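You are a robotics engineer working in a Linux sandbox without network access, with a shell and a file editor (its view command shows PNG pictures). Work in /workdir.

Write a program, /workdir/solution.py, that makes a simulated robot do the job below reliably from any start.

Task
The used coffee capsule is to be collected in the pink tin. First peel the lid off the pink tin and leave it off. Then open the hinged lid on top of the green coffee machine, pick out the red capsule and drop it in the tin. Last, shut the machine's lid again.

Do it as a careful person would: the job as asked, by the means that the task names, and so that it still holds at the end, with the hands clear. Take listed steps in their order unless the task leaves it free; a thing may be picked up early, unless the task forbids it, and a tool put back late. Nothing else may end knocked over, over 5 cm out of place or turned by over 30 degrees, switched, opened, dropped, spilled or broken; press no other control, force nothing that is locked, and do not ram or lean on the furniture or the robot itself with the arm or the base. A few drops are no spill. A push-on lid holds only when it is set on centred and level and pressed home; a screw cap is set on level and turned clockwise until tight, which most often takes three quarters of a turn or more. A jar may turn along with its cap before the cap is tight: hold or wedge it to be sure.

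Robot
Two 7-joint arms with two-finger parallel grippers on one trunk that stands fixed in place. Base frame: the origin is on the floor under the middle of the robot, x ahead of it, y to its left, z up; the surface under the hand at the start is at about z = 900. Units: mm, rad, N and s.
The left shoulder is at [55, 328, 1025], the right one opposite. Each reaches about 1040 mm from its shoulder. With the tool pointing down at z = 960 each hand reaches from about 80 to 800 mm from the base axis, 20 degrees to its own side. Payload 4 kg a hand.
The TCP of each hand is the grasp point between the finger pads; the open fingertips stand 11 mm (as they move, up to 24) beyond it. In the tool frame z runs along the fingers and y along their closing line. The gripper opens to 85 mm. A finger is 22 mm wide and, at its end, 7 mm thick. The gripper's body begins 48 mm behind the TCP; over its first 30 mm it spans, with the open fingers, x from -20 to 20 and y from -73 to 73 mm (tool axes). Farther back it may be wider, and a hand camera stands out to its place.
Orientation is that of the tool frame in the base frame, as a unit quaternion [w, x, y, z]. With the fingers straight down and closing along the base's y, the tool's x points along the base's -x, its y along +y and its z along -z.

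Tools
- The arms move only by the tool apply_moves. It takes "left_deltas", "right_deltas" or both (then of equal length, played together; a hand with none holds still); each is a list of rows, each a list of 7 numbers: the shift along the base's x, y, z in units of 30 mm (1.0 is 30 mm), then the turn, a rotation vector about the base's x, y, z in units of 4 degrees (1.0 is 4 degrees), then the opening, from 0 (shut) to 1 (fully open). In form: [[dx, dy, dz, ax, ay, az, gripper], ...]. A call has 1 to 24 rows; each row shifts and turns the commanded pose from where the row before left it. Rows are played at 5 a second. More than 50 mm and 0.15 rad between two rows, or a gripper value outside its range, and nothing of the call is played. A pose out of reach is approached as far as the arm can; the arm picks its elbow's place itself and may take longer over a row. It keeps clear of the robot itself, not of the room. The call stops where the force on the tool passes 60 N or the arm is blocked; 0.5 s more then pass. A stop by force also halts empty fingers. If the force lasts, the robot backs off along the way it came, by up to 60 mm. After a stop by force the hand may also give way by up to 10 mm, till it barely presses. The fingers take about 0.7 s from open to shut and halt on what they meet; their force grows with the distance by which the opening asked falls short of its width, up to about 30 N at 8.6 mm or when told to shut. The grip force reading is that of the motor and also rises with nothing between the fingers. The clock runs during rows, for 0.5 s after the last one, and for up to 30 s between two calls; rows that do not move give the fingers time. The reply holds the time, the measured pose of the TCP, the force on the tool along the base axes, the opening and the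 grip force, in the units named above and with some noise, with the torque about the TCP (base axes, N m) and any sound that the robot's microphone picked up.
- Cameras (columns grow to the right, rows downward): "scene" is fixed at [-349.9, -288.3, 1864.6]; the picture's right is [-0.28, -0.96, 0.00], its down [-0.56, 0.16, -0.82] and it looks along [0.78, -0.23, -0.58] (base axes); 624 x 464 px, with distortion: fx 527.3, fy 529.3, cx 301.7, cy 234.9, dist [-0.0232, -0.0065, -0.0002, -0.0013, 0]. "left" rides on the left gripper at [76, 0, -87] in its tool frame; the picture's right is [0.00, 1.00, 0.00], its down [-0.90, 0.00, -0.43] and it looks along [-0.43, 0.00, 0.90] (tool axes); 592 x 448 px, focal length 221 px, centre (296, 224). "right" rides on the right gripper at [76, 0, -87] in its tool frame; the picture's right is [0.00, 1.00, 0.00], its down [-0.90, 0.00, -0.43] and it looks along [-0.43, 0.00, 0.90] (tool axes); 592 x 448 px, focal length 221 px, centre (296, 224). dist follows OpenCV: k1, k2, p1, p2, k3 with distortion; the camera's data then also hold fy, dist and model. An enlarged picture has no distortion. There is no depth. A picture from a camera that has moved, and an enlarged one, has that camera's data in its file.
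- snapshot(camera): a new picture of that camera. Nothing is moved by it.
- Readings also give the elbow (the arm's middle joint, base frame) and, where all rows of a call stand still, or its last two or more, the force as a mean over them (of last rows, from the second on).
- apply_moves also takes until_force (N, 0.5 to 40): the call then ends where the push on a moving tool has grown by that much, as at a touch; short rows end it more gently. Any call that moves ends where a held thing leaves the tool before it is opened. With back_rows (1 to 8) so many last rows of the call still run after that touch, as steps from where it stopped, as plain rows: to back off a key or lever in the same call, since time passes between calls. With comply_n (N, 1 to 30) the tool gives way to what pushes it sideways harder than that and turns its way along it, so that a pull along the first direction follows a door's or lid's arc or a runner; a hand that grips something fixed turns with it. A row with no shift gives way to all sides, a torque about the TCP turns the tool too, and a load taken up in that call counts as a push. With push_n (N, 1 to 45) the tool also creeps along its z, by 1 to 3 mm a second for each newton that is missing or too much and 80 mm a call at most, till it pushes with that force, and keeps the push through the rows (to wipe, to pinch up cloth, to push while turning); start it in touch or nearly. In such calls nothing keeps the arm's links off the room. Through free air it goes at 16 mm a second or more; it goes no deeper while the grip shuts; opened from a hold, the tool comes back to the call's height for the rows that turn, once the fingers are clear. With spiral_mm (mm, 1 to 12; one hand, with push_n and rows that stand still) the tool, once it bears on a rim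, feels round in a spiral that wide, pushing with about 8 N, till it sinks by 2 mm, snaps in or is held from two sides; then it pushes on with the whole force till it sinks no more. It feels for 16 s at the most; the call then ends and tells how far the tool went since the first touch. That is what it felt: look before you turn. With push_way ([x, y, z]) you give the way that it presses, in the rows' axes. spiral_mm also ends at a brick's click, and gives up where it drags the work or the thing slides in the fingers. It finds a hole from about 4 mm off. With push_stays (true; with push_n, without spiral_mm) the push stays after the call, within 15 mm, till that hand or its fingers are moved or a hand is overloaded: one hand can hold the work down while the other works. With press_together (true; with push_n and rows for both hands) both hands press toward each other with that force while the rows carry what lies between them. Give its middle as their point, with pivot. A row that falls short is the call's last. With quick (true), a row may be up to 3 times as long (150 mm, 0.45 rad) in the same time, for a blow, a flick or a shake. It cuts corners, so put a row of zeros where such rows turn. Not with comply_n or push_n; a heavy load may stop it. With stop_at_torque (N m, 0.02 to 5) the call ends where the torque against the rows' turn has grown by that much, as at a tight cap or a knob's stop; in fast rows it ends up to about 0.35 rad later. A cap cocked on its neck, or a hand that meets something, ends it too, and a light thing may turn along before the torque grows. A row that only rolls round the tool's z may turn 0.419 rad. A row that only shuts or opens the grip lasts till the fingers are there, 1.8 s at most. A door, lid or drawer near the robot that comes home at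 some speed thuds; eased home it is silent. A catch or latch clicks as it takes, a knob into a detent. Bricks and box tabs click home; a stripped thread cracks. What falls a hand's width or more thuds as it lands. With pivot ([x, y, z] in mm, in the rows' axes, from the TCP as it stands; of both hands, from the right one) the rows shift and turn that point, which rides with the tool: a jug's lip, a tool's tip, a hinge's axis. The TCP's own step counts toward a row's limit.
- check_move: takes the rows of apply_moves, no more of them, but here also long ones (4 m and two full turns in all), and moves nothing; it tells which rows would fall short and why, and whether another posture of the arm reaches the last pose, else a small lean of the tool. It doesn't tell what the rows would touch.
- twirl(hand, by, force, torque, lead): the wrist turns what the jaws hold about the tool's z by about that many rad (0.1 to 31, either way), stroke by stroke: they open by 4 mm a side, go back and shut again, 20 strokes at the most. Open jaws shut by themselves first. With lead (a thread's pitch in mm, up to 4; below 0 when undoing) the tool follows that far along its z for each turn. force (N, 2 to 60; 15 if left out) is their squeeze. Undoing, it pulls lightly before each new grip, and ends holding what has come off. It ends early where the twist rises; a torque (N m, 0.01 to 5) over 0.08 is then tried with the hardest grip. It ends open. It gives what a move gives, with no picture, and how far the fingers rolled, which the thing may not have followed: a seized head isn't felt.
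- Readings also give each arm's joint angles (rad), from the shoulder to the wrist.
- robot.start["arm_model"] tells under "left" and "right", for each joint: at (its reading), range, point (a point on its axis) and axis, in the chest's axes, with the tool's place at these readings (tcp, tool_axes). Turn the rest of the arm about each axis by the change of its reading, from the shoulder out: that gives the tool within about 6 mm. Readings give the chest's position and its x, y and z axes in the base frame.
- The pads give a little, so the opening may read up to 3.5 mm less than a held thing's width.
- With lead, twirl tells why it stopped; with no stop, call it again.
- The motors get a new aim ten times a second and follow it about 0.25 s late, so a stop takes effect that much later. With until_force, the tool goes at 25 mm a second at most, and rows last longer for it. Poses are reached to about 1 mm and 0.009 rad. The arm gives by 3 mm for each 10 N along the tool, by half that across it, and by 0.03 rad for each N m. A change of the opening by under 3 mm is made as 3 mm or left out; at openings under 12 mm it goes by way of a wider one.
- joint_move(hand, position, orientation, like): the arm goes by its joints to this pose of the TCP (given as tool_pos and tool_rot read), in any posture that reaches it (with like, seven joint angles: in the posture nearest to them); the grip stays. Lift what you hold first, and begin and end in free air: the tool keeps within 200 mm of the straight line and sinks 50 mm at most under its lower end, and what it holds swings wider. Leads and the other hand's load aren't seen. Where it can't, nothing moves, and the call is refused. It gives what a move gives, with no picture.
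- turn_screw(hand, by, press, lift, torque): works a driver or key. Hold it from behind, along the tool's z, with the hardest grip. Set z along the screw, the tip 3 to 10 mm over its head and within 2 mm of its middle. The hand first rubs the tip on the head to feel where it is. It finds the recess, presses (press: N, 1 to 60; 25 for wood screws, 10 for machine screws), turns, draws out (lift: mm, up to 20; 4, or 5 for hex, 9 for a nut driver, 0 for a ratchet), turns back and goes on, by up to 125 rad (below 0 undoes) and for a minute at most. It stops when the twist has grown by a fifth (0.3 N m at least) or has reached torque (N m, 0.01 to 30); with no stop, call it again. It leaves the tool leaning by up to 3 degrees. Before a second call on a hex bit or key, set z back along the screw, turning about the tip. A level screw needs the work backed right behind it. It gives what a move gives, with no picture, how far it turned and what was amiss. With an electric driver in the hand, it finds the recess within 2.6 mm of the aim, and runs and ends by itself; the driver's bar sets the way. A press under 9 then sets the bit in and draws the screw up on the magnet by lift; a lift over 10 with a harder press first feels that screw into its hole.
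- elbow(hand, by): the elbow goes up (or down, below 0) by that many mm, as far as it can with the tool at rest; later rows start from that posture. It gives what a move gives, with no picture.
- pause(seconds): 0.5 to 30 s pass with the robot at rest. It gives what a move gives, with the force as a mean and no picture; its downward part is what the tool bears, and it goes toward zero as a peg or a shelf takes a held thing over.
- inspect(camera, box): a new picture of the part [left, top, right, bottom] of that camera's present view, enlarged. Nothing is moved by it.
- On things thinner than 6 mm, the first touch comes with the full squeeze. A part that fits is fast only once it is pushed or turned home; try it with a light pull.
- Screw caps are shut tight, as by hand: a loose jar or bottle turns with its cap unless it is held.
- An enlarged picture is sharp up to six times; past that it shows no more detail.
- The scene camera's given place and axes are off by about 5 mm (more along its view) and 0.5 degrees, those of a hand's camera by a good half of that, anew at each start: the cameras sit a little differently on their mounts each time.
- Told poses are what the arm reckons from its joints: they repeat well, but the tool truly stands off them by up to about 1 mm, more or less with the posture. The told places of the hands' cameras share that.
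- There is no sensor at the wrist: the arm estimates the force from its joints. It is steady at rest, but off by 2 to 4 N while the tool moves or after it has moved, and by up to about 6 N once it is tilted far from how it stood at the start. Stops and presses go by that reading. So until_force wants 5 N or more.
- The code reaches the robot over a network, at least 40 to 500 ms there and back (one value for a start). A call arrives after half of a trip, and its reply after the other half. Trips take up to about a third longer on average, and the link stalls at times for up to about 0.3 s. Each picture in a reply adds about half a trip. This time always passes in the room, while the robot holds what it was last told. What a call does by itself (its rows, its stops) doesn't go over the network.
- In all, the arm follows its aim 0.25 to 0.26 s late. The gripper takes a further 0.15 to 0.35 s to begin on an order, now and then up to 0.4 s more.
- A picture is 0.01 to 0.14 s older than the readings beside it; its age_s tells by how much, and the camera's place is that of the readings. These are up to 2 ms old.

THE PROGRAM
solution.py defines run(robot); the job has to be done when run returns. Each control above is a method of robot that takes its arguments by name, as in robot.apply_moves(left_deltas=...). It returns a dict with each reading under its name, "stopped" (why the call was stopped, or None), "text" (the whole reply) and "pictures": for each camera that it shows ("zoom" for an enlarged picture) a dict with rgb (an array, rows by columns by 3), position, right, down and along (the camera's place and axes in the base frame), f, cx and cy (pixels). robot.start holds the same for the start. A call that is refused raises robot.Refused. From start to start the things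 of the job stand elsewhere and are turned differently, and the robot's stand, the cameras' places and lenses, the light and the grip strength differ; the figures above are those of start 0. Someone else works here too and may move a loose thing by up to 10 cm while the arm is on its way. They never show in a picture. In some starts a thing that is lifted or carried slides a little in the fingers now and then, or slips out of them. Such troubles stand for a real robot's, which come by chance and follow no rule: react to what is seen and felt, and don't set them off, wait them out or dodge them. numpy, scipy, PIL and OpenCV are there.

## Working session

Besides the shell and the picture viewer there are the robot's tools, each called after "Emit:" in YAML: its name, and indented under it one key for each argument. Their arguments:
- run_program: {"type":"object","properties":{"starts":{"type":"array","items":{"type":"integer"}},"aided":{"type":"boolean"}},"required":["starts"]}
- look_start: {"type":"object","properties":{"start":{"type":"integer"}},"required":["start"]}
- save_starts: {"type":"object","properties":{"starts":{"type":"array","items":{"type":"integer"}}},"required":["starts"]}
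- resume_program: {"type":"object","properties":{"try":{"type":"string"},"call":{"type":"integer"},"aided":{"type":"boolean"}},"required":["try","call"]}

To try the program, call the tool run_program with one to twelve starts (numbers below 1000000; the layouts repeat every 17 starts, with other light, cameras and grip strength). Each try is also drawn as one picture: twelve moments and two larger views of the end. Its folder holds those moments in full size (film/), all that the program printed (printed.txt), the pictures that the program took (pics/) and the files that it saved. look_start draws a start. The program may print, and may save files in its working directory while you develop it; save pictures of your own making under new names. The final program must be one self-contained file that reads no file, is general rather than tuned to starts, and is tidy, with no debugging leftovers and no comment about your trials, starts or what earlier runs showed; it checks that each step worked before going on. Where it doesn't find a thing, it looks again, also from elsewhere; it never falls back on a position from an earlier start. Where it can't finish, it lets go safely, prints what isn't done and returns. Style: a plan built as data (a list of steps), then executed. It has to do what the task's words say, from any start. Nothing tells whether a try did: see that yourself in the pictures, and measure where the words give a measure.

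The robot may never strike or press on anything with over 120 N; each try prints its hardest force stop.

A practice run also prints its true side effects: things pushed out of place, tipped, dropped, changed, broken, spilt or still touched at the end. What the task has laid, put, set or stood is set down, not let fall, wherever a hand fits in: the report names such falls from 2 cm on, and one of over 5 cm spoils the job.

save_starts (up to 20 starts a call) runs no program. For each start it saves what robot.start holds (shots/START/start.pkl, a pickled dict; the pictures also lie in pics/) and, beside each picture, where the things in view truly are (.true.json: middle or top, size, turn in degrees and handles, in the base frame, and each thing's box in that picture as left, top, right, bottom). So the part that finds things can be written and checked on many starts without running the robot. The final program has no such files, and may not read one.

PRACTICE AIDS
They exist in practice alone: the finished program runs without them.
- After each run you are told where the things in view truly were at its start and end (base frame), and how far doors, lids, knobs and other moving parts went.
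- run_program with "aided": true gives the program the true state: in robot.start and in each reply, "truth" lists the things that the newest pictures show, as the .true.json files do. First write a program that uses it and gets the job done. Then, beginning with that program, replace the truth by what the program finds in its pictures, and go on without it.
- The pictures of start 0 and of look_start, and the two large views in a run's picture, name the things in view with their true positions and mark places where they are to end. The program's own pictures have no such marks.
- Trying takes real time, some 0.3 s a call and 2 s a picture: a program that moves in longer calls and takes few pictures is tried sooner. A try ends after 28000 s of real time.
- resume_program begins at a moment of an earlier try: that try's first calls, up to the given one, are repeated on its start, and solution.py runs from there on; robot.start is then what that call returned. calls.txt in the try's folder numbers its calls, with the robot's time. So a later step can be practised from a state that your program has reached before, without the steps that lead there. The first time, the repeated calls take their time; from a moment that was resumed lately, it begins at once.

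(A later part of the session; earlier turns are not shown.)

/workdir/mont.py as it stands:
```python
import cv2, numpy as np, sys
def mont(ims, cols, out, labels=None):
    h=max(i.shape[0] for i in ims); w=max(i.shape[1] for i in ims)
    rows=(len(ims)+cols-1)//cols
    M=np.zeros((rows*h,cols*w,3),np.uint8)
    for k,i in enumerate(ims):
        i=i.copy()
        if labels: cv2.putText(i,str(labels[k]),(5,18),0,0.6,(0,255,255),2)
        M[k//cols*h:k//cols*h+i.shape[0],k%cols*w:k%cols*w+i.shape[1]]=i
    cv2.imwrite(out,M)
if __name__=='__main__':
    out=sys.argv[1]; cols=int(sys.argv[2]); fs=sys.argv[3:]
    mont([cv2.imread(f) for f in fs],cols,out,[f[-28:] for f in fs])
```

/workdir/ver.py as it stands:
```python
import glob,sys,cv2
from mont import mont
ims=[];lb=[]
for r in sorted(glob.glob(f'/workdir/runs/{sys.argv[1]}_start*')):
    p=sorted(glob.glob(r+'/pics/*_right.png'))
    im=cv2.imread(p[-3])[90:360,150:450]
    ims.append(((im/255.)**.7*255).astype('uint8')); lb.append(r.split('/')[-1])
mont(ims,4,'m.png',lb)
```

View /workdir/m40.png

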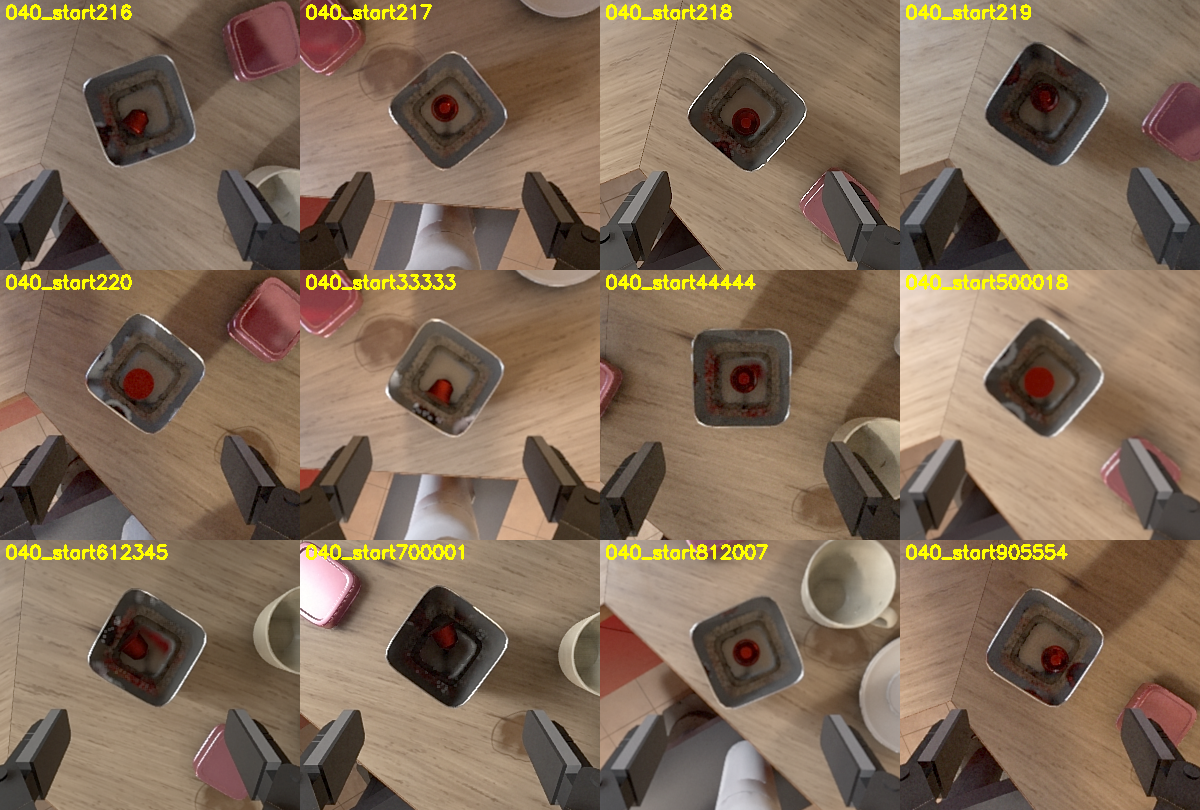

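View /workdir/runs/040_start218/film.png

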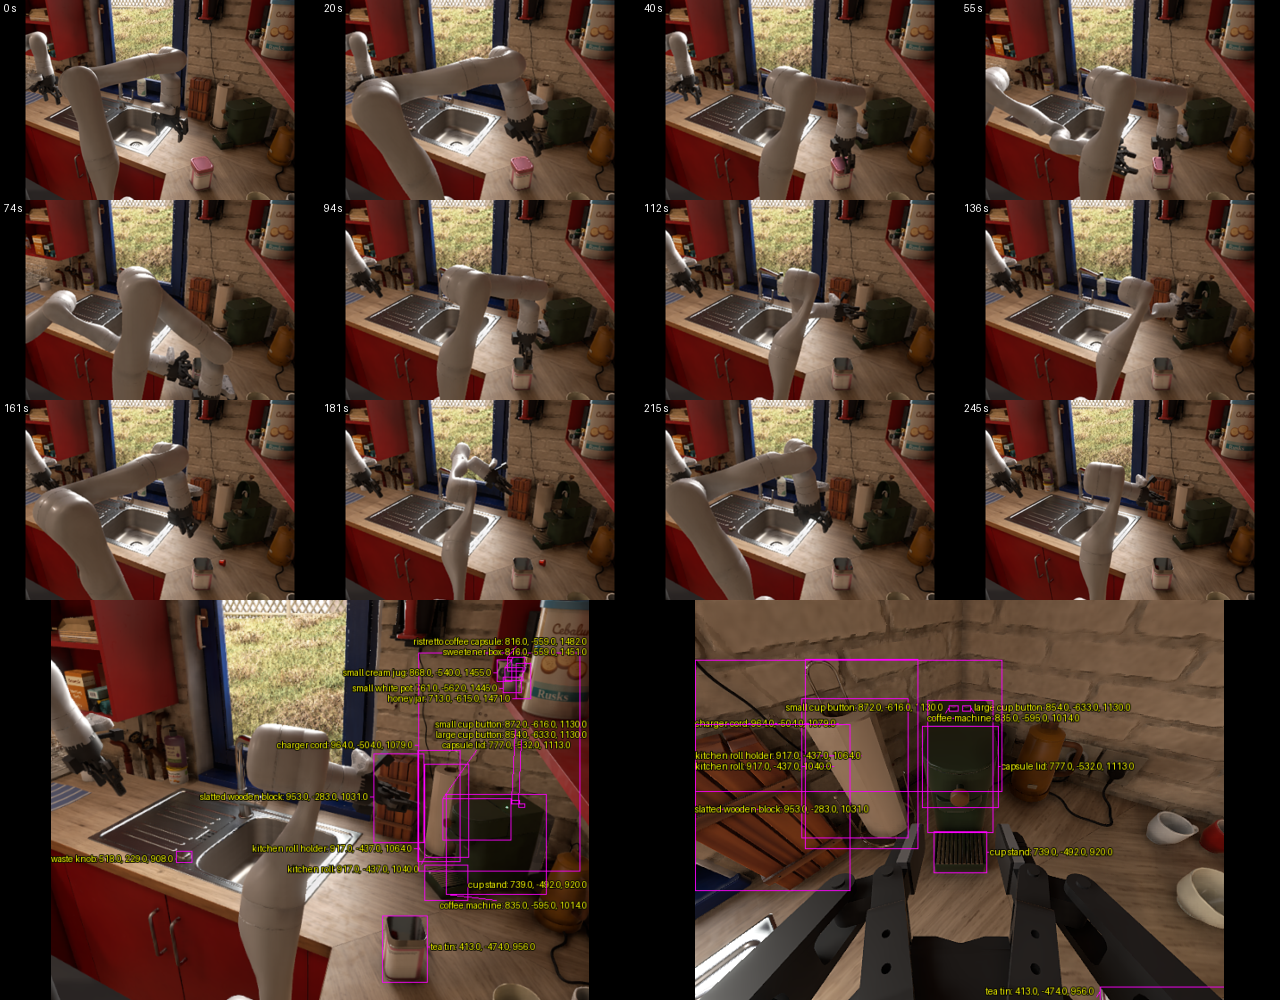

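Emit:
run_program:
  starts: [170001,170004,170010,340001,340004,340010,510003,510004,680000,680007,850010,850011]

```text
start 170001: the program ran to its end; ended at 205 s after 99 calls; force stops 0; side effects: none; picture: runs/041_start170001/film.png
truly, at the start (base frame, mm): tea tin middle [273.0, -632.0, 956.0], turned 92.0 degrees; capsule lid middle [727.0, -582.0, 1113.0], turned to -0.0 degrees (shut 0.0, open 95.0); waste knob middle [468.0, 179.0, 908.0], turned to -0.0 degrees (shut 0.0, open 70.0); lid middle [273.0, -632.0, 1007.0], turned 92.0 degrees; cup stand middle [689.0, -542.0, 920.0], turned -137.0 degrees; tap spout middle [762.0, 133.0, 1148.0], turned to 0.0 degrees (shut -15.0, open 95.0)
truly, at the end (base frame, mm): tea tin middle [272.0, -634.0, 956.0], turned 93.0 degrees; capsule lid middle [727.0, -582.0, 1113.0], turned to -0.0 degrees (shut 0.0, open 95.0);  coffee capsule middle [268.0, -631.0, 917.0], turned -82.0 degrees; cup stand middle [689.0, -542.0, 920.0], turned -137.0 degrees; kitchen roll middle [867.0, -487.0, 1040.0], turned -90.0 degrees; waste knob middle [468.0, 179.0, 908.0], turned to -0.0 degrees (shut 0.0, open 70.0); large cup button middle [804.0, -683.0, 1130.0], slid to -0.0 (shut 0.0, open 2.0); small cup button middle [822.0, -666.0, 1130.0], slid to -0.0 (shut 0.0, open 2.0); coffee machine middle [785.0, -645.0, 1014.0], turned -137.0 degrees; small white pot middle [711.0, -612.0, 1445.0], turned -90.0 degrees; charger cord middle [914.0, -554.0, 1079.0]; slatted wooden block middle [903.0, -333.0, 1031.0], turned -91.0 degrees; sweetener box middle [766.0, -609.0, 1451.0], turned -165.0 degrees; honey jar middle [663.0, -665.0, 1471.0], turned -145.0 degrees; kitchen roll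 holder middle [867.0, -487.0, 1064.0], turned -104.0 degrees; small cream jug middle [818.0, -590.0, 1455.0], turned -118.0 degrees
truly, parts that move: capsule lid turns from 0 (shut) to 95 (open) degrees: -0 at the start, -0 to 94.7 on the way, -0 at the end; waste knob turns from 0 (shut) to 70 (open) degrees: -0 at the start, -0 to -0 on the way, -0 at the end; tap spout turns from -15 (shut) to 95 (open) degrees: 0 at the start, 0 to 0 on the way, 0 at the end; frother button slides from 0 (shut) to 2 (open) mm: -0 at the start, -0 to -0 on the way, -0 at the end; large cup button slides from 0 (shut) to 2 (open) mm: -0 at the start, -0 to -0 on the way, -0 at the end; small cup button slides from 0 (shut) to 2 (open) mm: -0 at the start, -0 to -0 on the way, -0 at the end
Done: the capsule is in the open tin and the machine's lid is shut.

start 170004: the program ran to its end; ended at 186 s after 100 calls; force stops 0; side effects: none; picture: runs/041_start170004/film.png
truly, at the start (base frame, mm): tea tin middle [-11.0, -721.0, 956.0], turned 9.0 degrees; capsule lid middle [208.0, -961.0, 1113.0], turned to -0.0 degrees (shut 0.0, open 95.0); waste knob middle [564.0, -240.0, 908.0], turned to -0.0 degrees (shut 0.0, open 70.0); tap spout middle [739.0, -480.0, 1148.0], turned to 0.0 degrees (shut -15.0, open 95.0); tap lever middle [726.0, -524.0, 1012.0], turned to 0.0 degrees (shut 0.0, open 30.0); tap temperature collar middle [738.0, -512.0, 963.0], turned to -0.0 degrees (shut -30.0, open 45.0); sink plug middle [527.0, -366.0, 752.0], turned -135.0 degrees
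truly, at the end (base frame, mm): tea tin middle [-11.0, -721.0, 956.0], turned 9.0 degrees; capsule lid middle [208.0, -961.0, 1113.0], turned to -0.0 degrees (shut 0.0, open 95.0); lid middle [249.0, -704.0, 909.0], turned -22.0 degrees; cup stand middle [210.0, -906.0, 920.0], turned 178.0 degrees; kitchen roll middle [375.0, -993.0, 1040.0], turned -135.0 degrees; small cup button middle [216.0, -1088.0, 1130.0], slid to -0.0 (shut 0.0, open 2.0); large cup button middle [192.0, -1087.0, 1130.0], slid to -0.0 (shut 0.0, open 2.0); coffee machine middle [205.0, -1046.0, 1014.0], turned 178.0 degrees; small white pot middle [176.0, -971.0, 1445.0], turned -135.0 degrees; charger cord middle [360.0, -1073.0, 1079.0]; slatted wooden block middle [509.0, -909.0, 1031.0], turned -136.0 degrees; sweetener box middle [217.0, -1008.0, 1451.0], turned 150.0 degrees; honey jar middle [105.0, -974.0, 1471.0], turned 170.0 degrees; kitchen roll holder middle [375.0, -993.0, 1064.0], turned -149.0 degrees; small cream jug middle [267.0, -1031.0, 1455.0], turned -163.0 degrees; ristretto coffee capsule middle [217.0, -1008.0, 1482.0], turned -135.0 degrees
truly, parts that move: capsule lid turns from 0 (shut) to 95 (open) degrees: -0 at the start, -0 to 95 on the way, -0 at the end; waste knob turns from 0 (shut) to 70 (open) degrees: -0 at the start, -0 to -0 on the way, -0 at the end; tap spout turns from -15 (shut) to 95 (open) degrees: 0 at the start, 0 to 0 on the way, 0 at the end; tap lever turns from 0 (shut) to 30 (open) degrees: 0 at the start, 0 to 0 on the way, 0 at the end; tap temperature collar turns from -30 (shut) to 45 (open) degrees: -0 at the start, -0 to -0 on the way, -0 at the end; frother button slides from 0 (shut) to 2 (open) mm: -0 at the start, -0 to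 -0 on the way, -0 at the end; small cup button slides from 0 (shut) to 2 (open) mm: -0 at the start, -0 to -0 on the way, -0 at the end; large cup button slides from 0 (shut) to 2 (open) mm: -0 at the start, -0 to -0 on the way, -0 at the end
Done: the capsule is in the open tin and the machine's lid is shut.

start 170010: the program ran to its end; ended at 201 s after 90 calls; force stops 0; side effects: none; picture: runs/041_start170010/film.png
truly, at the start (base frame, mm): tea tin middle [396.0, -420.0, 956.0], turned 54.0 degrees; capsule lid middle [777.0, -532.0, 1113.0], turned to -0.0 degrees (shut 0.0, open 95.0); lid middle [396.0, -420.0, 1007.0], turned 54.0 degrees; waste knob middle [518.0, 229.0, 908.0], turned to -0.0 degrees (shut 0.0, open 70.0); teacup middle [253.0, -677.0, 931.0], turned -154.0 degrees
truly, at the end (base frame, mm): tea tin middle [397.0, -421.0, 956.0], turned 68.0 degrees; capsule lid middle [777.0, -532.0, 1113.0], turned to -0.0 degrees (shut 0.0, open 95.0); cup stand middle [739.0, -492.0, 920.0], turned -137.0 degrees; kitchen roll middle [917.0, -437.0, 1040.0], turned -90.0 degrees; large cup button middle [854.0, -633.0, 1130.0], slid to -0.0 (shut 0.0, open 2.0); small cup button middle [872.0, -616.0, 1130.0], slid to -0.0 (shut 0.0, open 2.0); waste knob middle [518.0, 229.0, 908.0], turned to -0.0 degrees (shut 0.0, open 70.0); coffee machine middle [835.0, -595.0, 1014.0], turned -137.0 degrees; small white pot middle [761.0, -562.0, 1445.0], turned -90.0 degrees; charger cord middle [964.0, -504.0, 1079.0]; slatted wooden block middle [953.0, -283.0, 1031.0], turned -91.0 degrees; sweetener box middle [816.0, -559.0, 1451.0], turned -165.0 degrees; kitchen roll holder middle [917.0, -437.0, 1064.0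], turned -104.0 degrees; small cream jug middle [868.0, -540.0, 1455.0], turned -118.0 degrees; ristretto coffee capsule middle [816.0, -559.0, 1482.0], turned -90.0 degrees; frother lid middle [739.0, -770.0, 1080.0], turned -152.0 degrees
truly, parts that move: capsule lid turns from 0 (shut) to 95 (open) degrees: -0 at the start, -0 to 95 on the way, -0 at the end; waste knob turns from 0 (shut) to 70 (open) degrees: -0 at the start, -0 to -0 on the way, -0 at the end; frother button slides from 0 (shut) to 2 (open) mm: -0 at the start, -0 to -0 on the way, -0 at the end; small cup button slides from 0 (shut) to 2 (open) mm: -0 at the start, -0 to -0 on the way, -0 at the end; large cup button slides from 0 (shut) to 2 (open) mm: -0 at the start, -0 to -0 on the way, -0 at the end
Done: the capsule is in the open tin and the machine's lid is shut.

start 340001: the program ran to its end; ended at 189 s after 99 calls; force stops 0; side effects: none; picture: runs/041_start340001/film.png
truly, at the start (base frame, mm): tea tin middle [273.0, -632.0, 956.0], turned 92.0 degrees; capsule lid middle [727.0, -582.0, 1113.0], turned to -0.0 degrees (shut 0.0, open 95.0); waste knob middle [468.0, 179.0, 908.0], turned to -0.0 degrees (shut 0.0, open 70.0); lid middle [273.0, -632.0, 1007.0], turned 92.0 degrees; cup stand middle [689.0, -542.0, 920.0], turned -137.0 degrees; tap spout middle [762.0, 133.0, 1148.0], turned to 0.0 degrees (shut -15.0, open 95.0)
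truly, at the end (base frame, mm): tea tin middle [273.0, -634.0, 956.0], turned 92.0 degrees; capsule lid middle [727.0, -582.0, 1113.0], turned to -0.0 degrees (shut 0.0, open 95.0); cup stand middle [689.0, -542.0, 920.0], turned -137.0 degrees; kitchen roll middle [867.0, -487.0, 1040.0], turned -90.0 degrees; waste knob middle [468.0, 179.0, 908.0], turned to -0.0 degrees (shut 0.0, open 70.0); large cup button middle [804.0, -683.0, 1130.0], slid to -0.0 (shut 0.0, open 2.0); small cup button middle [822.0, -666.0, 1130.0], slid to -0.0 (shut 0.0, open 2.0); coffee machine middle [785.0, -645.0, 1014.0], turned -137.0 degrees; small white pot middle [711.0, -612.0, 1445.0], turned -90.0 degrees; charger cord middle [914.0, -554.0, 1079.0]; slatted wooden block middle [903.0, -333.0, 1031.0], turned -91.0 degrees; sweetener box middle [766.0, -609.0, 1451.0], turned -165.0 degrees; honey jar middle [663.0, -665.0, 1471.0], turned -145.0 degrees; kitchen roll holder middle [867.0, -487.0, 1064.0], turned -104.0 degrees; small cream jug middle [818.0, -590.0, 1455.0], turned -118.0 degrees; ristretto coffee capsule middle [766.0, -609.0, 1482.0], turned -90.0 degrees
truly, parts that move: capsule lid turns from 0 (shut) to 95 (open) degrees: -0 at the start, -0 to 94.8 on the way, -0 at the end; waste knob turns from 0 (shut) to 70 (open) degrees: -0 at the start, -0 to -0 on the way, -0 at the end; tap spout turns from -15 (shut) to 95 (open) degrees: 0 at the start, 0 to 0 on the way, 0 at the end; frother button slides from 0 (shut) to 2 (open) mm: -0 at the start, -0 to -0 on the way, -0 at the end; small cup button slides from 0 (shut) to 2 (open) mm: -0 at the start, -0 to -0 on the way, -0 at the end; large cup button slides from 0 (shut) to 2 (open) mm: -0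 at the start, -0 to -0 on the way, -0 at the end
Done: the capsule is in the open tin and the machine's lid is shut.

start 340004: the program ran to its end; ended at 199 s after 99 calls; force stops 0; side effects: none; picture: runs/041_start340004/film.png
truly, at the start (base frame, mm): tea tin middle [-11.0, -721.0, 956.0], turned 9.0 degrees; capsule lid middle [208.0, -961.0, 1113.0], turned to -0.0 degrees (shut 0.0, open 95.0); waste knob middle [564.0, -240.0, 908.0], turned to -0.0 degrees (shut 0.0, open 70.0); tap spout middle [739.0, -480.0, 1148.0], turned to 0.0 degrees (shut -15.0, open 95.0); sink plug middle [527.0, -366.0, 752.0], turned -135.0 degrees; tap lever middle [726.0, -524.0, 1012.0], turned to 0.0 degrees (shut 0.0, open 30.0); tap temperature collar middle [738.0, -512.0, 963.0], turned to -0.0 degrees (shut -30.0, open 45.0)
truly, at the end (base frame, mm): tea tin middle [-9.0, -720.0, 956.0], turned 8.0 degrees; capsule lid middle [208.0, -961.0, 1113.0], turned to -0.0 degrees (shut 0.0, open 95.0); lid middle [269.0, -684.0, 909.0], turned -22.0 degrees; cup stand middle [210.0, -906.0, 920.0], turned 178.0 degrees; kitchen roll middle [375.0, -993.0, 1040.0], turned -135.0 degrees; small cup button middle [216.0, -1088.0, 1130.0], slid to -0.0 (shut 0.0, open 2.0); large cup button middle [192.0, -1087.0, 1130.0], slid to -0.0 (shut 0.0, open 2.0); coffee machine middle [205.0, -1046.0, 1014.0], turned 178.0 degrees; small white pot middle [176.0, -971.0, 1445.0], turned -135.0 degrees; charger cord middle [360.0, -1073.0, 1079.0]; slatted wooden block middle [509.0, -909.0, 1031.0], turned -136.0 degrees; sweetener box middle [217.0, -1008.0, 1451.0], turned 150.0 degrees; honey jar middle [105.0, -974.0, 1471.0], turned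 170.0 degrees; kitchen roll holder middle [375.0, -993.0, 1064.0], turned -149.0 degrees; small cream jug middle [267.0, -1031.0, 1455.0], turned -163.0 degrees; ristretto coffee capsule middle [217.0, -1008.0, 1482.0], turned -135.0 degrees
truly, parts that move: capsule lid turns from 0 (shut) to 95 (open) degrees: -0 at the start, -0 to 94.9 on the way, -0 at the end; waste knob turns from 0 (shut) to 70 (open) degrees: -0 at the start, -0 to -0 on the way, -0 at the end; tap spout turns from -15 (shut) to 95 (open) degrees: 0 at the start, 0 to 0 on the way, 0 at the end; tap lever turns from 0 (shut) to 30 (open) degrees: 0 at the start, 0 to 0 on the way, 0 at the end; tap temperature collar turns from -30 (shut) to 45 (open) degrees: -0 at the start, -0 to -0 on the way, -0 at the end; frother button slides from 0 (shut) to 2 (open) mm: -0 at the start, -0 to -0 on the way, -0 at the end; small cup button slides from 0 (shut) to 2 (open) mm: -0 at the start, -0 to -0 on the way, -0 at the end; large cup button slides from 0 (shut) to 2 (open) mm: -0 at the start, -0 to -0 on the way, -0 at the end
Done: the capsule is in the open tin and the machine's lid is shut.

start 340010: the program ran to its end; ended at 183 s after 92 calls; force stops 0; side effects: none; picture: runs/041_start340010/film.png
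truly, at the start (base frame, mm): tea tin middle [396.0, -420.0, 956.0], turned 54.0 degrees; capsule lid middle [777.0, -532.0, 1113.0], turned to -0.0 degrees (shut 0.0, open 95.0); lid middle [396.0, -420.0, 1007.0], turned 54.0 degrees; waste knob middle [518.0, 229.0, 908.0], turned to -0.0 degrees (shut 0.0, open 70.0); teacup middle [253.0, -677.0, 931.0], turned -154.0 degrees
truly, at the end (base frame, mm): tea tin middle [397.0, -417.0, 956.0], turned 69.0 degrees; capsule lid middle [777.0, -532.0, 1113.0], turned to -0.0 degrees (shut 0.0, open 95.0); cup stand middle [739.0, -492.0, 920.0], turned -137.0 degrees; kitchen roll middle [917.0, -437.0, 1040.0], turned -90.0 degrees; waste knob middle [518.0, 229.0, 908.0], turned to -0.0 degrees (shut 0.0, open 70.0); large cup button middle [854.0, -633.0, 1130.0], slid to -0.0 (shut 0.0, open 2.0); small cup button middle [872.0, -616.0, 1130.0], slid to -0.0 (shut 0.0, open 2.0); coffee machine middle [835.0, -595.0, 1014.0], turned -137.0 degrees; small white pot middle [761.0, -562.0, 1445.0], turned -90.0 degrees; charger cord middle [964.0, -504.0, 1079.0]; slatted wooden block middle [953.0, -283.0, 1031.0], turned -91.0 degrees; sweetener box middle [816.0, -559.0, 1451.0], turned -165.0 degrees; honey jar middle [713.0, -615.0, 1471.0], turned -145.0 degrees; kitchen roll holder middle [917.0, -437.0, 1064.0], turned -104.0 degrees; small cream jug middle [868.0, -540.0, 1455.0], turned -118.0 degrees; ristretto coffee capsule middle [816.0, -559.0, 1482.0], turned -90.0 degrees
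truly, parts that move: capsule lid turns from 0 (shut) to 95 (open) degrees: -0 at the start, -0 to 94.8 on the way, -0 at the end; waste knob turns from 0 (shut) to 70 (open) degrees: -0 at the start, -0 to -0 on the way, -0 at the end; small cup button slides from 0 (shut) to 2 (open) mm: -0 at the start, -0 to -0 on the way, -0 at the end; large cup button slides from 0 (shut) to 2 (open) mm: -0 at the start, -0 to -0 on the way, -0 at the end; frother button slides from 0 (shut) to 2 (open) mm: -0 at the start, -0 to -0 on the way, -0 at the end
Done: the capsule is in the open tin and the machine's lid is shut.

start 510003: the program ran to its end; ended at 187 s after 102 calls; force stops 0; side effects: none; picture: runs/041_start510003/film.png
truly, at the start (base frame, mm): tea tin middle [184.0, -525.0, 956.0], turned 121.0 degrees; capsule lid middle [777.0, -532.0, 1113.0], turned to -0.0 degrees (shut 0.0, open 95.0); lid middle [184.0, -525.0, 1007.0], turned 121.0 degrees; teacup middle [120.0, -707.0, 931.0], turned -154.0 degrees; espresso cup middle [196.0, -831.0, 928.0], turned -144.0 degrees; waste knob middle [518.0, 229.0, 908.0], turned to -0.0 degrees (shut 0.0, open 70.0); saucer middle [-27.0, -737.0, 910.0], turned -164.0 degrees; espresso cup middle [105.0, -877.0, 928.0], turned 166.0 degrees; ramekin middle [260.0, -767.0, 1456.0], turned -165.0 degrees; mild roast coffee capsule middle [3.0, -883.0, 913.0], turned -90.0 degrees; mild roast coffee capsule middle [20.0, -942.0, 913.0], turned -90.0 degrees; strawberry jam jar middle [368.0, -748.0, 1484.0], turned -165.0 degrees; dark roast coffee capsule middle [-40.0, -959.0, 913.0], turned -90.0 degrees; decaf coffee capsule middle [-116.0, -916.0, 913.0], turned -90.0 degrees
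truly, at the end (base frame, mm): tea tin middle [184.0, -526.0, 956.0], turned 120.0 degrees; capsule lid middle [777.0, -532.0, 1113.0], turned to -0.0 degrees (shut 0.0, open 95.0);  coffee capsule middle [177.0, -514.0, 917.0], turned -103.0 degrees; cup stand middle [739.0, -492.0, 920.0], turned -137.0 degrees; kitchen roll middle [917.0, -437.0, 1040.0], turned -90.0 degrees; waste knob middle [518.0, 229.0, 908.0], turned to -0.0 degrees (shut 0.0, open 70.0); large cup button middle [854.0, -633.0, 1130.0], slid to -0.0 (shut 0.0, open 2.0); small cup button middle [872.0, -616.0, 1130.0], slid to -0.0 (shut 0.0, open 2.0); coffee machine middle [835.0, -595.0, 1014.0], turned -137.0 degrees; small white pot middle [761.0, -562.0, 1445.0], turned -90.0 degrees; charger cord middle [964.0, -504.0, 1079.0]; slatted wooden block middle [953.0, -283.0, 1031.0], turned -91.0 degrees; sweetener box middle [816.0, -559.0, 1451.0], turned -165.0 degrees; honey jar middle [713.0, -615.0, 1471.0], turned -145.0 degrees; kitchen roll holder middle [917.0, -437.0, 1064.0], turned -104.0 degrees; small cream jug middle [868.0, -540.0, 1455.0], turned -118.0 degrees
truly, parts that move: capsule lid turns from 0 (shut) to 95 (open) degrees: -0 at the start, -0 to 95 on the way, -0 at the end; waste knob turns from 0 (shut) to 70 (open) degrees: -0 at the start, -0 to -0 on the way, -0 at the end; frother button slides from 0 (shut) to 2 (open) mm: -0 at the start, -0 to -0 on the way, -0 at the end; large cup button slides from 0 (shut) to 2 (open) mm: -0 at the start, -0 to -0 on the way, -0 at the end; small cup button slides from 0 (shut) to 2 (open) mm: -0 at the start, -0 to -0 on the way, -0 at the end
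Done: the capsule is in the open tin and the machine's lid is shut.

start 510004: the program ran to its end; ended at 188 s after 101 calls; force stops 0; side effects: none; picture: runs/041_start510004/film.png
truly, at the start (base frame, mm): tea tin middle [-11.0, -721.0, 956.0], turned 9.0 degrees; capsule lid middle [208.0, -961.0, 1113.0], turned to -0.0 degrees (shut 0.0, open 95.0); waste knob middle [564.0, -240.0, 908.0], turned to -0.0 degrees (shut 0.0, open 70.0); tap spout middle [739.0, -480.0, 1148.0], turned to 0.0 degrees (shut -15.0, open 95.0); tap lever middle [726.0, -524.0, 1012.0], turned to 0.0 degrees (shut 0.0, open 30.0); tap temperature collar middle [738.0, -512.0, 963.0], turned to -0.0 degrees (shut -30.0, open 45.0); sink plug middle [527.0, -366.0, 752.0], turned -135.0 degrees
truly, at the end (base frame, mm): tea tin middle [-11.0, -724.0, 956.0], turned 9.0 degrees; capsule lid middle [208.0, -961.0, 1113.0], turned to -0.0 degrees (shut 0.0, open 95.0); lid middle [267.0, -705.0, 909.0], turned -21.0 degrees; cup stand middle [210.0, -906.0, 920.0], turned 178.0 degrees; kitchen roll middle [375.0, -993.0, 1040.0], turned -135.0 degrees; small cup button middle [216.0, -1088.0, 1130.0], slid to -0.0 (shut 0.0, open 2.0); large cup button middle [192.0, -1087.0, 1130.0], slid to -0.0 (shut 0.0, open 2.0); coffee machine middle [205.0, -1046.0, 1014.0], turned 178.0 degrees; small white pot middle [176.0, -971.0, 1445.0], turned -135.0 degrees; charger cord middle [360.0, -1073.0, 1079.0]; slatted wooden block middle [509.0, -909.0, 1031.0], turned -136.0 degrees; sweetener box middle [217.0, -1008.0, 1451.0], turned 150.0 degrees; honey jar middle [105.0, -974.0, 1471.0], turned 170.0 degrees; kitchen roll holder middle [375.0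, -993.0, 1064.0], turned -149.0 degrees; small cream jug middle [267.0, -1031.0, 1455.0], turned -163.0 degrees; ristretto coffee capsule middle [217.0, -1008.0, 1482.0], turned -135.0 degrees
truly, parts that move: capsule lid turns from 0 (shut) to 95 (open) degrees: -0 at the start, -0 to 94.7 on the way, -0 at the end; waste knob turns from 0 (shut) to 70 (open) degrees: -0 at the start, -0 to -0 on the way, -0 at the end; tap spout turns from -15 (shut) to 95 (open) degrees: 0 at the start, 0 to 0 on the way, 0 at the end; tap lever turns from 0 (shut) to 30 (open) degrees: 0 at the start, 0 to 0 on the way, 0 at the end; tap temperature collar turns from -30 (shut) to 45 (open) degrees: -0 at the start, -0 to -0 on the way, -0 at the end; frother button slides from 0 (shut) to 2 (open) mm: -0 at the start, -0 to -0 on the way, -0 at the end; small cup button slides from 0 (shut) to 2 (open) mm: -0 at the start, -0 to -0 on the way, -0 at the end; large cup button slides from 0 (shut) to 2 (open) mm: -0 at the start, -0 to -0 on the way, -0 at the end
Done: the capsule is in the open tin and the machine's lid is shut.

start 680000: the program ran to its end; ended at 158 s after 86 calls; force stops 0; side effects: none; picture: runs/041_start680000/film.png
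truly, at the start (base frame, mm): tea tin middle [313.0, -572.0, 956.0], turned -69.0 degrees; capsule lid middle [777.0, -532.0, 1113.0], turned to -0.0 degrees (shut 0.0, open 95.0); teacup middle [147.0, -707.0, 931.0], turned -154.0 degrees; lid middle [313.0, -572.0, 1007.0], turned -69.0 degrees; espresso cup middle [223.0, -831.0, 928.0], turned -144.0 degrees; waste knob middle [518.0, 229.0, 908.0], turned to -0.0 degrees (shut 0.0, open 70.0); saucer middle [0.0, -737.0, 910.0], turned -164.0 degrees; espresso cup middle [132.0, -877.0, 928.0], turned 166.0 degrees; mild roast coffee capsule middle [30.0, -883.0, 913.0], turned -90.0 degrees; ramekin middle [260.0, -767.0, 1456.0], turned -165.0 degrees; mild roast coffee capsule middle [47.0, -942.0, 913.0], turned -90.0 degrees; dark roast coffee capsule middle [-30.0, -899.0, 913.0], turned -90.0 degrees; dark roast coffee capsule middle [-13.0, -959.0, 913.0], turned -90.0 degrees; strawberry jam jar middle [368.0, -748.0, 1484.0], turned -165.0 degrees; decaf coffee capsule middle [-89.0, -916.0, 913.0], turned -90.0 degrees
truly, at the end (base frame, mm): tea tin middle [314.0, -572.0, 956.0], turned -69.0 degrees; capsule lid middle [777.0, -532.0, 1113.0], turned to -0.0 degrees (shut 0.0, open 95.0); cup stand middle [739.0, -492.0, 920.0], turned -137.0 degrees; kitchen roll middle [917.0, -437.0, 1040.0], turned -90.0 degrees; waste knob middle [518.0, 229.0, 908.0], turned to -0.0 degrees (shut 0.0, open 70.0); large cup button middle [854.0, -633.0, 1130.0], slid to -0.0 (shut 0.0, open 2.0); small cup button middle [872.0, -616.0, 1130.0], slid to -0.0 (shut 0.0, open 2.0); coffee machine middle [835.0, -595.0, 1014.0], turned -137.0 degrees; lid middle [456.0, -466.0, 909.0], turned -69.0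 degrees; small white pot middle [761.0, -562.0, 1445.0], turned -90.0 degrees; charger cord middle [964.0, -504.0, 1079.0]; slatted wooden block middle [953.0, -283.0, 1031.0], turned -91.0 degrees; sweetener box middle [816.0, -559.0, 1451.0], turned -165.0 degrees; honey jar middle [713.0, -615.0, 1471.0], turned -145.0 degrees; kitchen roll holder middle [917.0, -437.0, 1064.0], turned -104.0 degrees; small cream jug middle [868.0, -540.0, 1455.0], turned -118.0 degrees
truly, parts that move: capsule lid turns from 0 (shut) to 95 (open) degrees: -0 at the start, -0 to 94.9 on the way, -0 at the end; waste knob turns from 0 (shut) to 70 (open) degrees: -0 at the start, -0 to -0 on the way, -0 at the end; large cup button slides from 0 (shut) to 2 (open) mm: -0 at the start, -0 to -0 on the way, -0 at the end; small cup button slides from 0 (shut) to 2 (open) mm: -0 at the start, -0 to -0 on the way, -0 at the end; frother button slides from 0 (shut) to 2 (open) mm: -0 at the start, -0 to -0 on the way, -0 at the end
Done: the capsule is in the open tin and the machine's lid is shut.

start 680007: the program ran to its end; ended at 179 s after 88 calls; force stops 0; side effects: none; picture: runs/041_start680007/film.png
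truly, at the start (base frame, mm): tea tin middle [409.0, -442.0, 956.0], turned 179.0 degrees; capsule lid middle [777.0, -532.0, 1113.0], turned to -0.0 degrees (shut 0.0, open 95.0); teacup middle [253.0, -650.0, 931.0], turned -154.0 degrees; saucer middle [106.0, -680.0, 910.0], turned -164.0 degrees; espresso cup middle [238.0, -820.0, 928.0], turned 166.0 degrees; mild roast coffee capsule middle [136.0, -825.0, 913.0], turned -90.0 degrees; waste knob middle [518.0, 229.0, 908.0], turned to -0.0 degrees (shut 0.0, open 70.0); espresso cup middle [329.0, -774.0, 928.0], turned -144.0 degrees; dark roast coffee capsule middle [76.0, -842.0, 913.0], turned -90.0 degrees; mild roast coffee capsule middle [153.0, -885.0, 913.0], turned -90.0 degrees; decaf coffee capsule middle [17.0, -859.0, 913.0], turned -90.0 degrees; dark roast coffee capsule middle [93.0, -902.0, 913.0], turned -90.0 degrees; lid middle [409.0, -442.0, 1007.0], turned 179.0 degrees; ramekin middle [260.0, -767.0, 1456.0], turned -165.0 degrees; decaf coffee capsule middle [33.0, -918.0, 913.0], turned -90.0 degrees; strawberry jam jar middle [368.0, -748.0, 1484.0], turned -165.0 degrees
truly, at the end (base frame, mm): tea tin middle [410.0, -442.0, 956.0], turned 179.0 degrees; capsule lid middle [777.0, -532.0, 1113.0], turned to -0.0 degrees (shut 0.0, open 95.0); cup stand middle [739.0, -492.0, 920.0], turned -137.0 degrees; kitchen roll middle [917.0, -437.0, 1040.0], turned -90.0 degrees; waste knob middle [518.0, 229.0, 908.0], turned to -0.0 degrees (shut 0.0, open 70.0); large cup button middle [854.0, -633.0, 1130.0], slid to -0.0 (shut 0.0, open 2.0); small cup button middle [872.0, -616.0, 1130.0], slid to -0.0 (shut 0.0, open 2.0); coffee machine middle [835.0, -595.0, 1014.0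], turned -137.0 degrees; small white pot middle [761.0, -562.0, 1445.0], turned -90.0 degrees; charger cord middle [964.0, -504.0, 1079.0]; slatted wooden block middle [953.0, -283.0, 1031.0], turned -91.0 degrees; sweetener box middle [816.0, -559.0, 1451.0], turned -165.0 degrees; honey jar middle [713.0, -615.0, 1471.0], turned -145.0 degrees; kitchen roll holder middle [917.0, -437.0, 1064.0], turned -104.0 degrees; small cream jug middle [868.0, -540.0, 1455.0], turned -118.0 degrees; ristretto coffee capsule middle [816.0, -559.0, 1482.0], turned -90.0 degrees
truly, parts that move: capsule lid turns from 0 (shut) to 95 (open) degrees: -0 at the start, -0 to 94.7 on the way, -0 at the end; waste knob turns from 0 (shut) to 70 (open) degrees: -0 at the start, -0 to -0 on the way, -0 at the end; frother button slides from 0 (shut) to 2 (open) mm: -0 at the start, -0 to -0 on the way, -0 at the end; small cup button slides from 0 (shut) to 2 (open) mm: -0 at the start, -0 to -0 on the way, -0 at the end; large cup button slides from 0 (shut) to 2 (open) mm: -0 at the start, -0 to -0 on the way, -0 at the end
Done: the capsule is in the open tin and the machine's lid is shut.

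start 850010: the program ran to its end; ended at 197 s after 88 calls; force stops 0; side effects: none; picture: runs/041_start850010/film.png
truly, at the start (base frame, mm): tea tin middle [396.0, -420.0, 956.0], turned 54.0 degrees; capsule lid middle [777.0, -532.0, 1113.0], turned to -0.0 degrees (shut 0.0, open 95.0); lid middle [396.0, -420.0, 1007.0], turned 54.0 degrees; waste knob middle [518.0, 229.0, 908.0], turned to -0.0 degrees (shut 0.0, open 70.0); teacup middle [253.0, -677.0, 931.0], turned -154.0 degrees
truly, at the end (base frame, mm): tea tin middle [396.0, -422.0, 956.0], turned 66.0 degrees; capsule lid middle [777.0, -532.0, 1113.0], turned to -0.0 degrees (shut 0.0, open 95.0);  coffee capsule middle [393.0, -422.0, 917.0], turned -66.0 degrees; cup stand middle [739.0, -492.0, 920.0], turned -137.0 degrees; kitchen roll middle [917.0, -437.0, 1040.0], turned -90.0 degrees; waste knob middle [518.0, 229.0, 908.0], turned to -0.0 degrees (shut 0.0, open 70.0); large cup button middle [854.0, -633.0, 1130.0], slid to -0.0 (shut 0.0, open 2.0); small cup button middle [872.0, -616.0, 1130.0], slid to -0.0 (shut 0.0, open 2.0); coffee machine middle [835.0, -595.0, 1014.0], turned -137.0 degrees; small white pot middle [761.0, -562.0, 1445.0], turned -90.0 degrees; charger cord middle [964.0, -504.0, 1079.0]; slatted wooden block middle [953.0, -283.0, 1031.0], turned -91.0 degrees; sweetener box middle [816.0, -559.0, 1451.0], turned -165.0 degrees; honey jar middle [713.0, -615.0, 1471.0], turned -145.0 degrees; kitchen roll holder middle [917.0, -437.0, 1064.0], turned -104.0 degrees; small cream jug middle [868.0, -540.0, 1455.0], turned -118.0 degrees
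truly, parts that move: capsule lid turns from 0 (shut) to 95 (open) degrees: -0 at the start, -0 to 94.8 on the way, -0 at the end; waste knob turns from 0 (shut) to 70 (open) degrees: -0 at the start, -0 to -0 on the way, -0 at the end; large cup button slides from 0 (shut) to 2 (open) mm: -0 at the start, -0 to -0 on the way, -0 at the end; small cup button slides from 0 (shut) to 2 (open) mm: -0 at the start, -0 to -0 on the way, -0 at the end; frother button slides from 0 (shut) to 2 (open) mm: -0 at the start, -0 to -0 on the way, -0 at the end
Done: the capsule is in the open tin and the machine's lid is shut.

start 850011: the program ran to its end; ended at 178 s after 86 calls; force stops 0; side effects: none; picture: runs/041_start850011/film.png
truly, at the start (base frame, mm): tea tin middle [388.0, -465.0, 956.0], turned -173.0 degrees; capsule lid middle [777.0, -532.0, 1113.0], turned to -0.0 degrees (shut 0.0, open 95.0); saucer middle [223.0, -737.0, 910.0], turned -164.0 degrees; waste knob middle [518.0, 229.0, 908.0], turned to -0.0 degrees (shut 0.0, open 70.0); teacup middle [370.0, -707.0, 931.0], turned -154.0 degrees; lid middle [388.0, -465.0, 1007.0], turned -173.0 degrees; mild roast coffee capsule middle [253.0, -883.0, 913.0], turned -90.0 degrees; dark roast coffee capsule middle [193.0, -899.0, 913.0], turned -90.0 degrees; decaf coffee capsule middle [134.0, -916.0, 913.0], turned -90.0 degrees; ramekin middle [260.0, -767.0, 1456.0], turned -165.0 degrees; espresso cup middle [355.0, -877.0, 928.0], turned 166.0 degrees; mild roast coffee capsule middle [270.0, -942.0, 913.0], turned -90.0 degrees; dark roast coffee capsule middle [210.0, -959.0, 913.0], turned -90.0 degrees; decaf coffee capsule middle [150.0, -976.0, 913.0],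 turned -90.0 degrees; espresso cup middle [446.0, -831.0, 928.0], turned -144.0 degrees; strawberry jam jar middle [368.0, -748.0, 1484.0], turned -165.0 degrees
truly, at the end (base frame, mm): tea tin middle [388.0, -465.0, 956.0], turned -173.0 degrees; capsule lid middle [777.0, -532.0, 1113.0], turned to -0.0 degrees (shut 0.0, open 95.0);  coffee capsule middle [376.0, -480.0, 917.0], turned -156.0 degrees; cup stand middle [739.0, -492.0, 920.0], turned -137.0 degrees; kitchen roll middle [917.0, -437.0, 1040.0], turned -90.0 degrees; waste knob middle [518.0, 229.0, 908.0], turned to -0.0 degrees (shut 0.0, open 70.0); small cup button middle [872.0, -616.0, 1130.0], slid to -0.0 (shut 0.0, open 2.0); large cup button middle [854.0, -633.0, 1130.0], slid to -0.0 (shut 0.0, open 2.0); coffee machine middle [835.0, -595.0, 1014.0], turned -137.0 degrees; small white pot middle [761.0, -562.0, 1445.0], turned -90.0 degrees; charger cord middle [964.0, -504.0, 1079.0]; slatted wooden block middle [953.0, -283.0, 1031.0], turned -91.0 degrees; sweetener box middle [816.0, -559.0, 1451.0], turned -165.0 degrees; honey jar middle [713.0, -615.0, 1471.0], turned -145.0 degrees; kitchen roll holder middle [917.0, -437.0, 1064.0], turned -104.0 degrees; small cream jug middle [868.0, -540.0, 1455.0], turned -118.0 degrees
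truly, parts that move: capsule lid turns from 0 (shut) to 95 (open) degrees: -0 at the start, -0 to 95 on the way, -0 at the end; waste knob turns from 0 (shut) to 70 (open) degrees: -0 at the start, -0 to -0 on the way, -0 at the end; frother button slides from 0 (shut) to 2 (open) mm: -0 at the start, -0 to -0 on the way, -0 at the end; large cup button slides from 0 (shut) to 2 (open) mm: -0 at the start, -0 to -0 on the way, -0 at the end; small cup button slides from 0 (shut) to 2 (open) mm: -0 at the start, -0 to -0 on the way, -0 at the end
Done: the capsule is in the open tin and the machine's lid is shut.
```

```bash
cd /workdir && python ver.py 041; cp m.png m41.png; cmp solution.py runs/041_start850011/solution.py && cmp solution.py core.py && echo "final file = tested file"; grep -n -i "start[0-9 ]*[0-9]\|trial\|debug\|layout\|earlier" solution.py
```

```text
final file = tested file
```

View /workdir/m41.png

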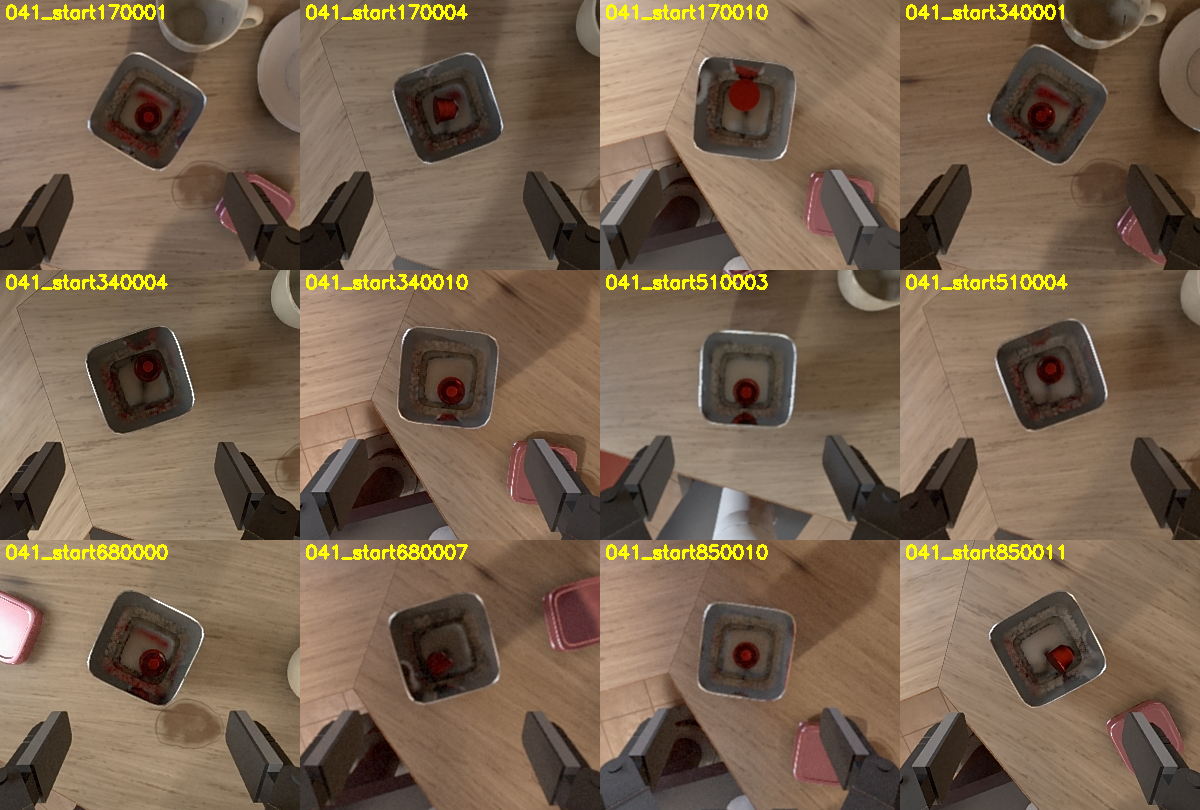

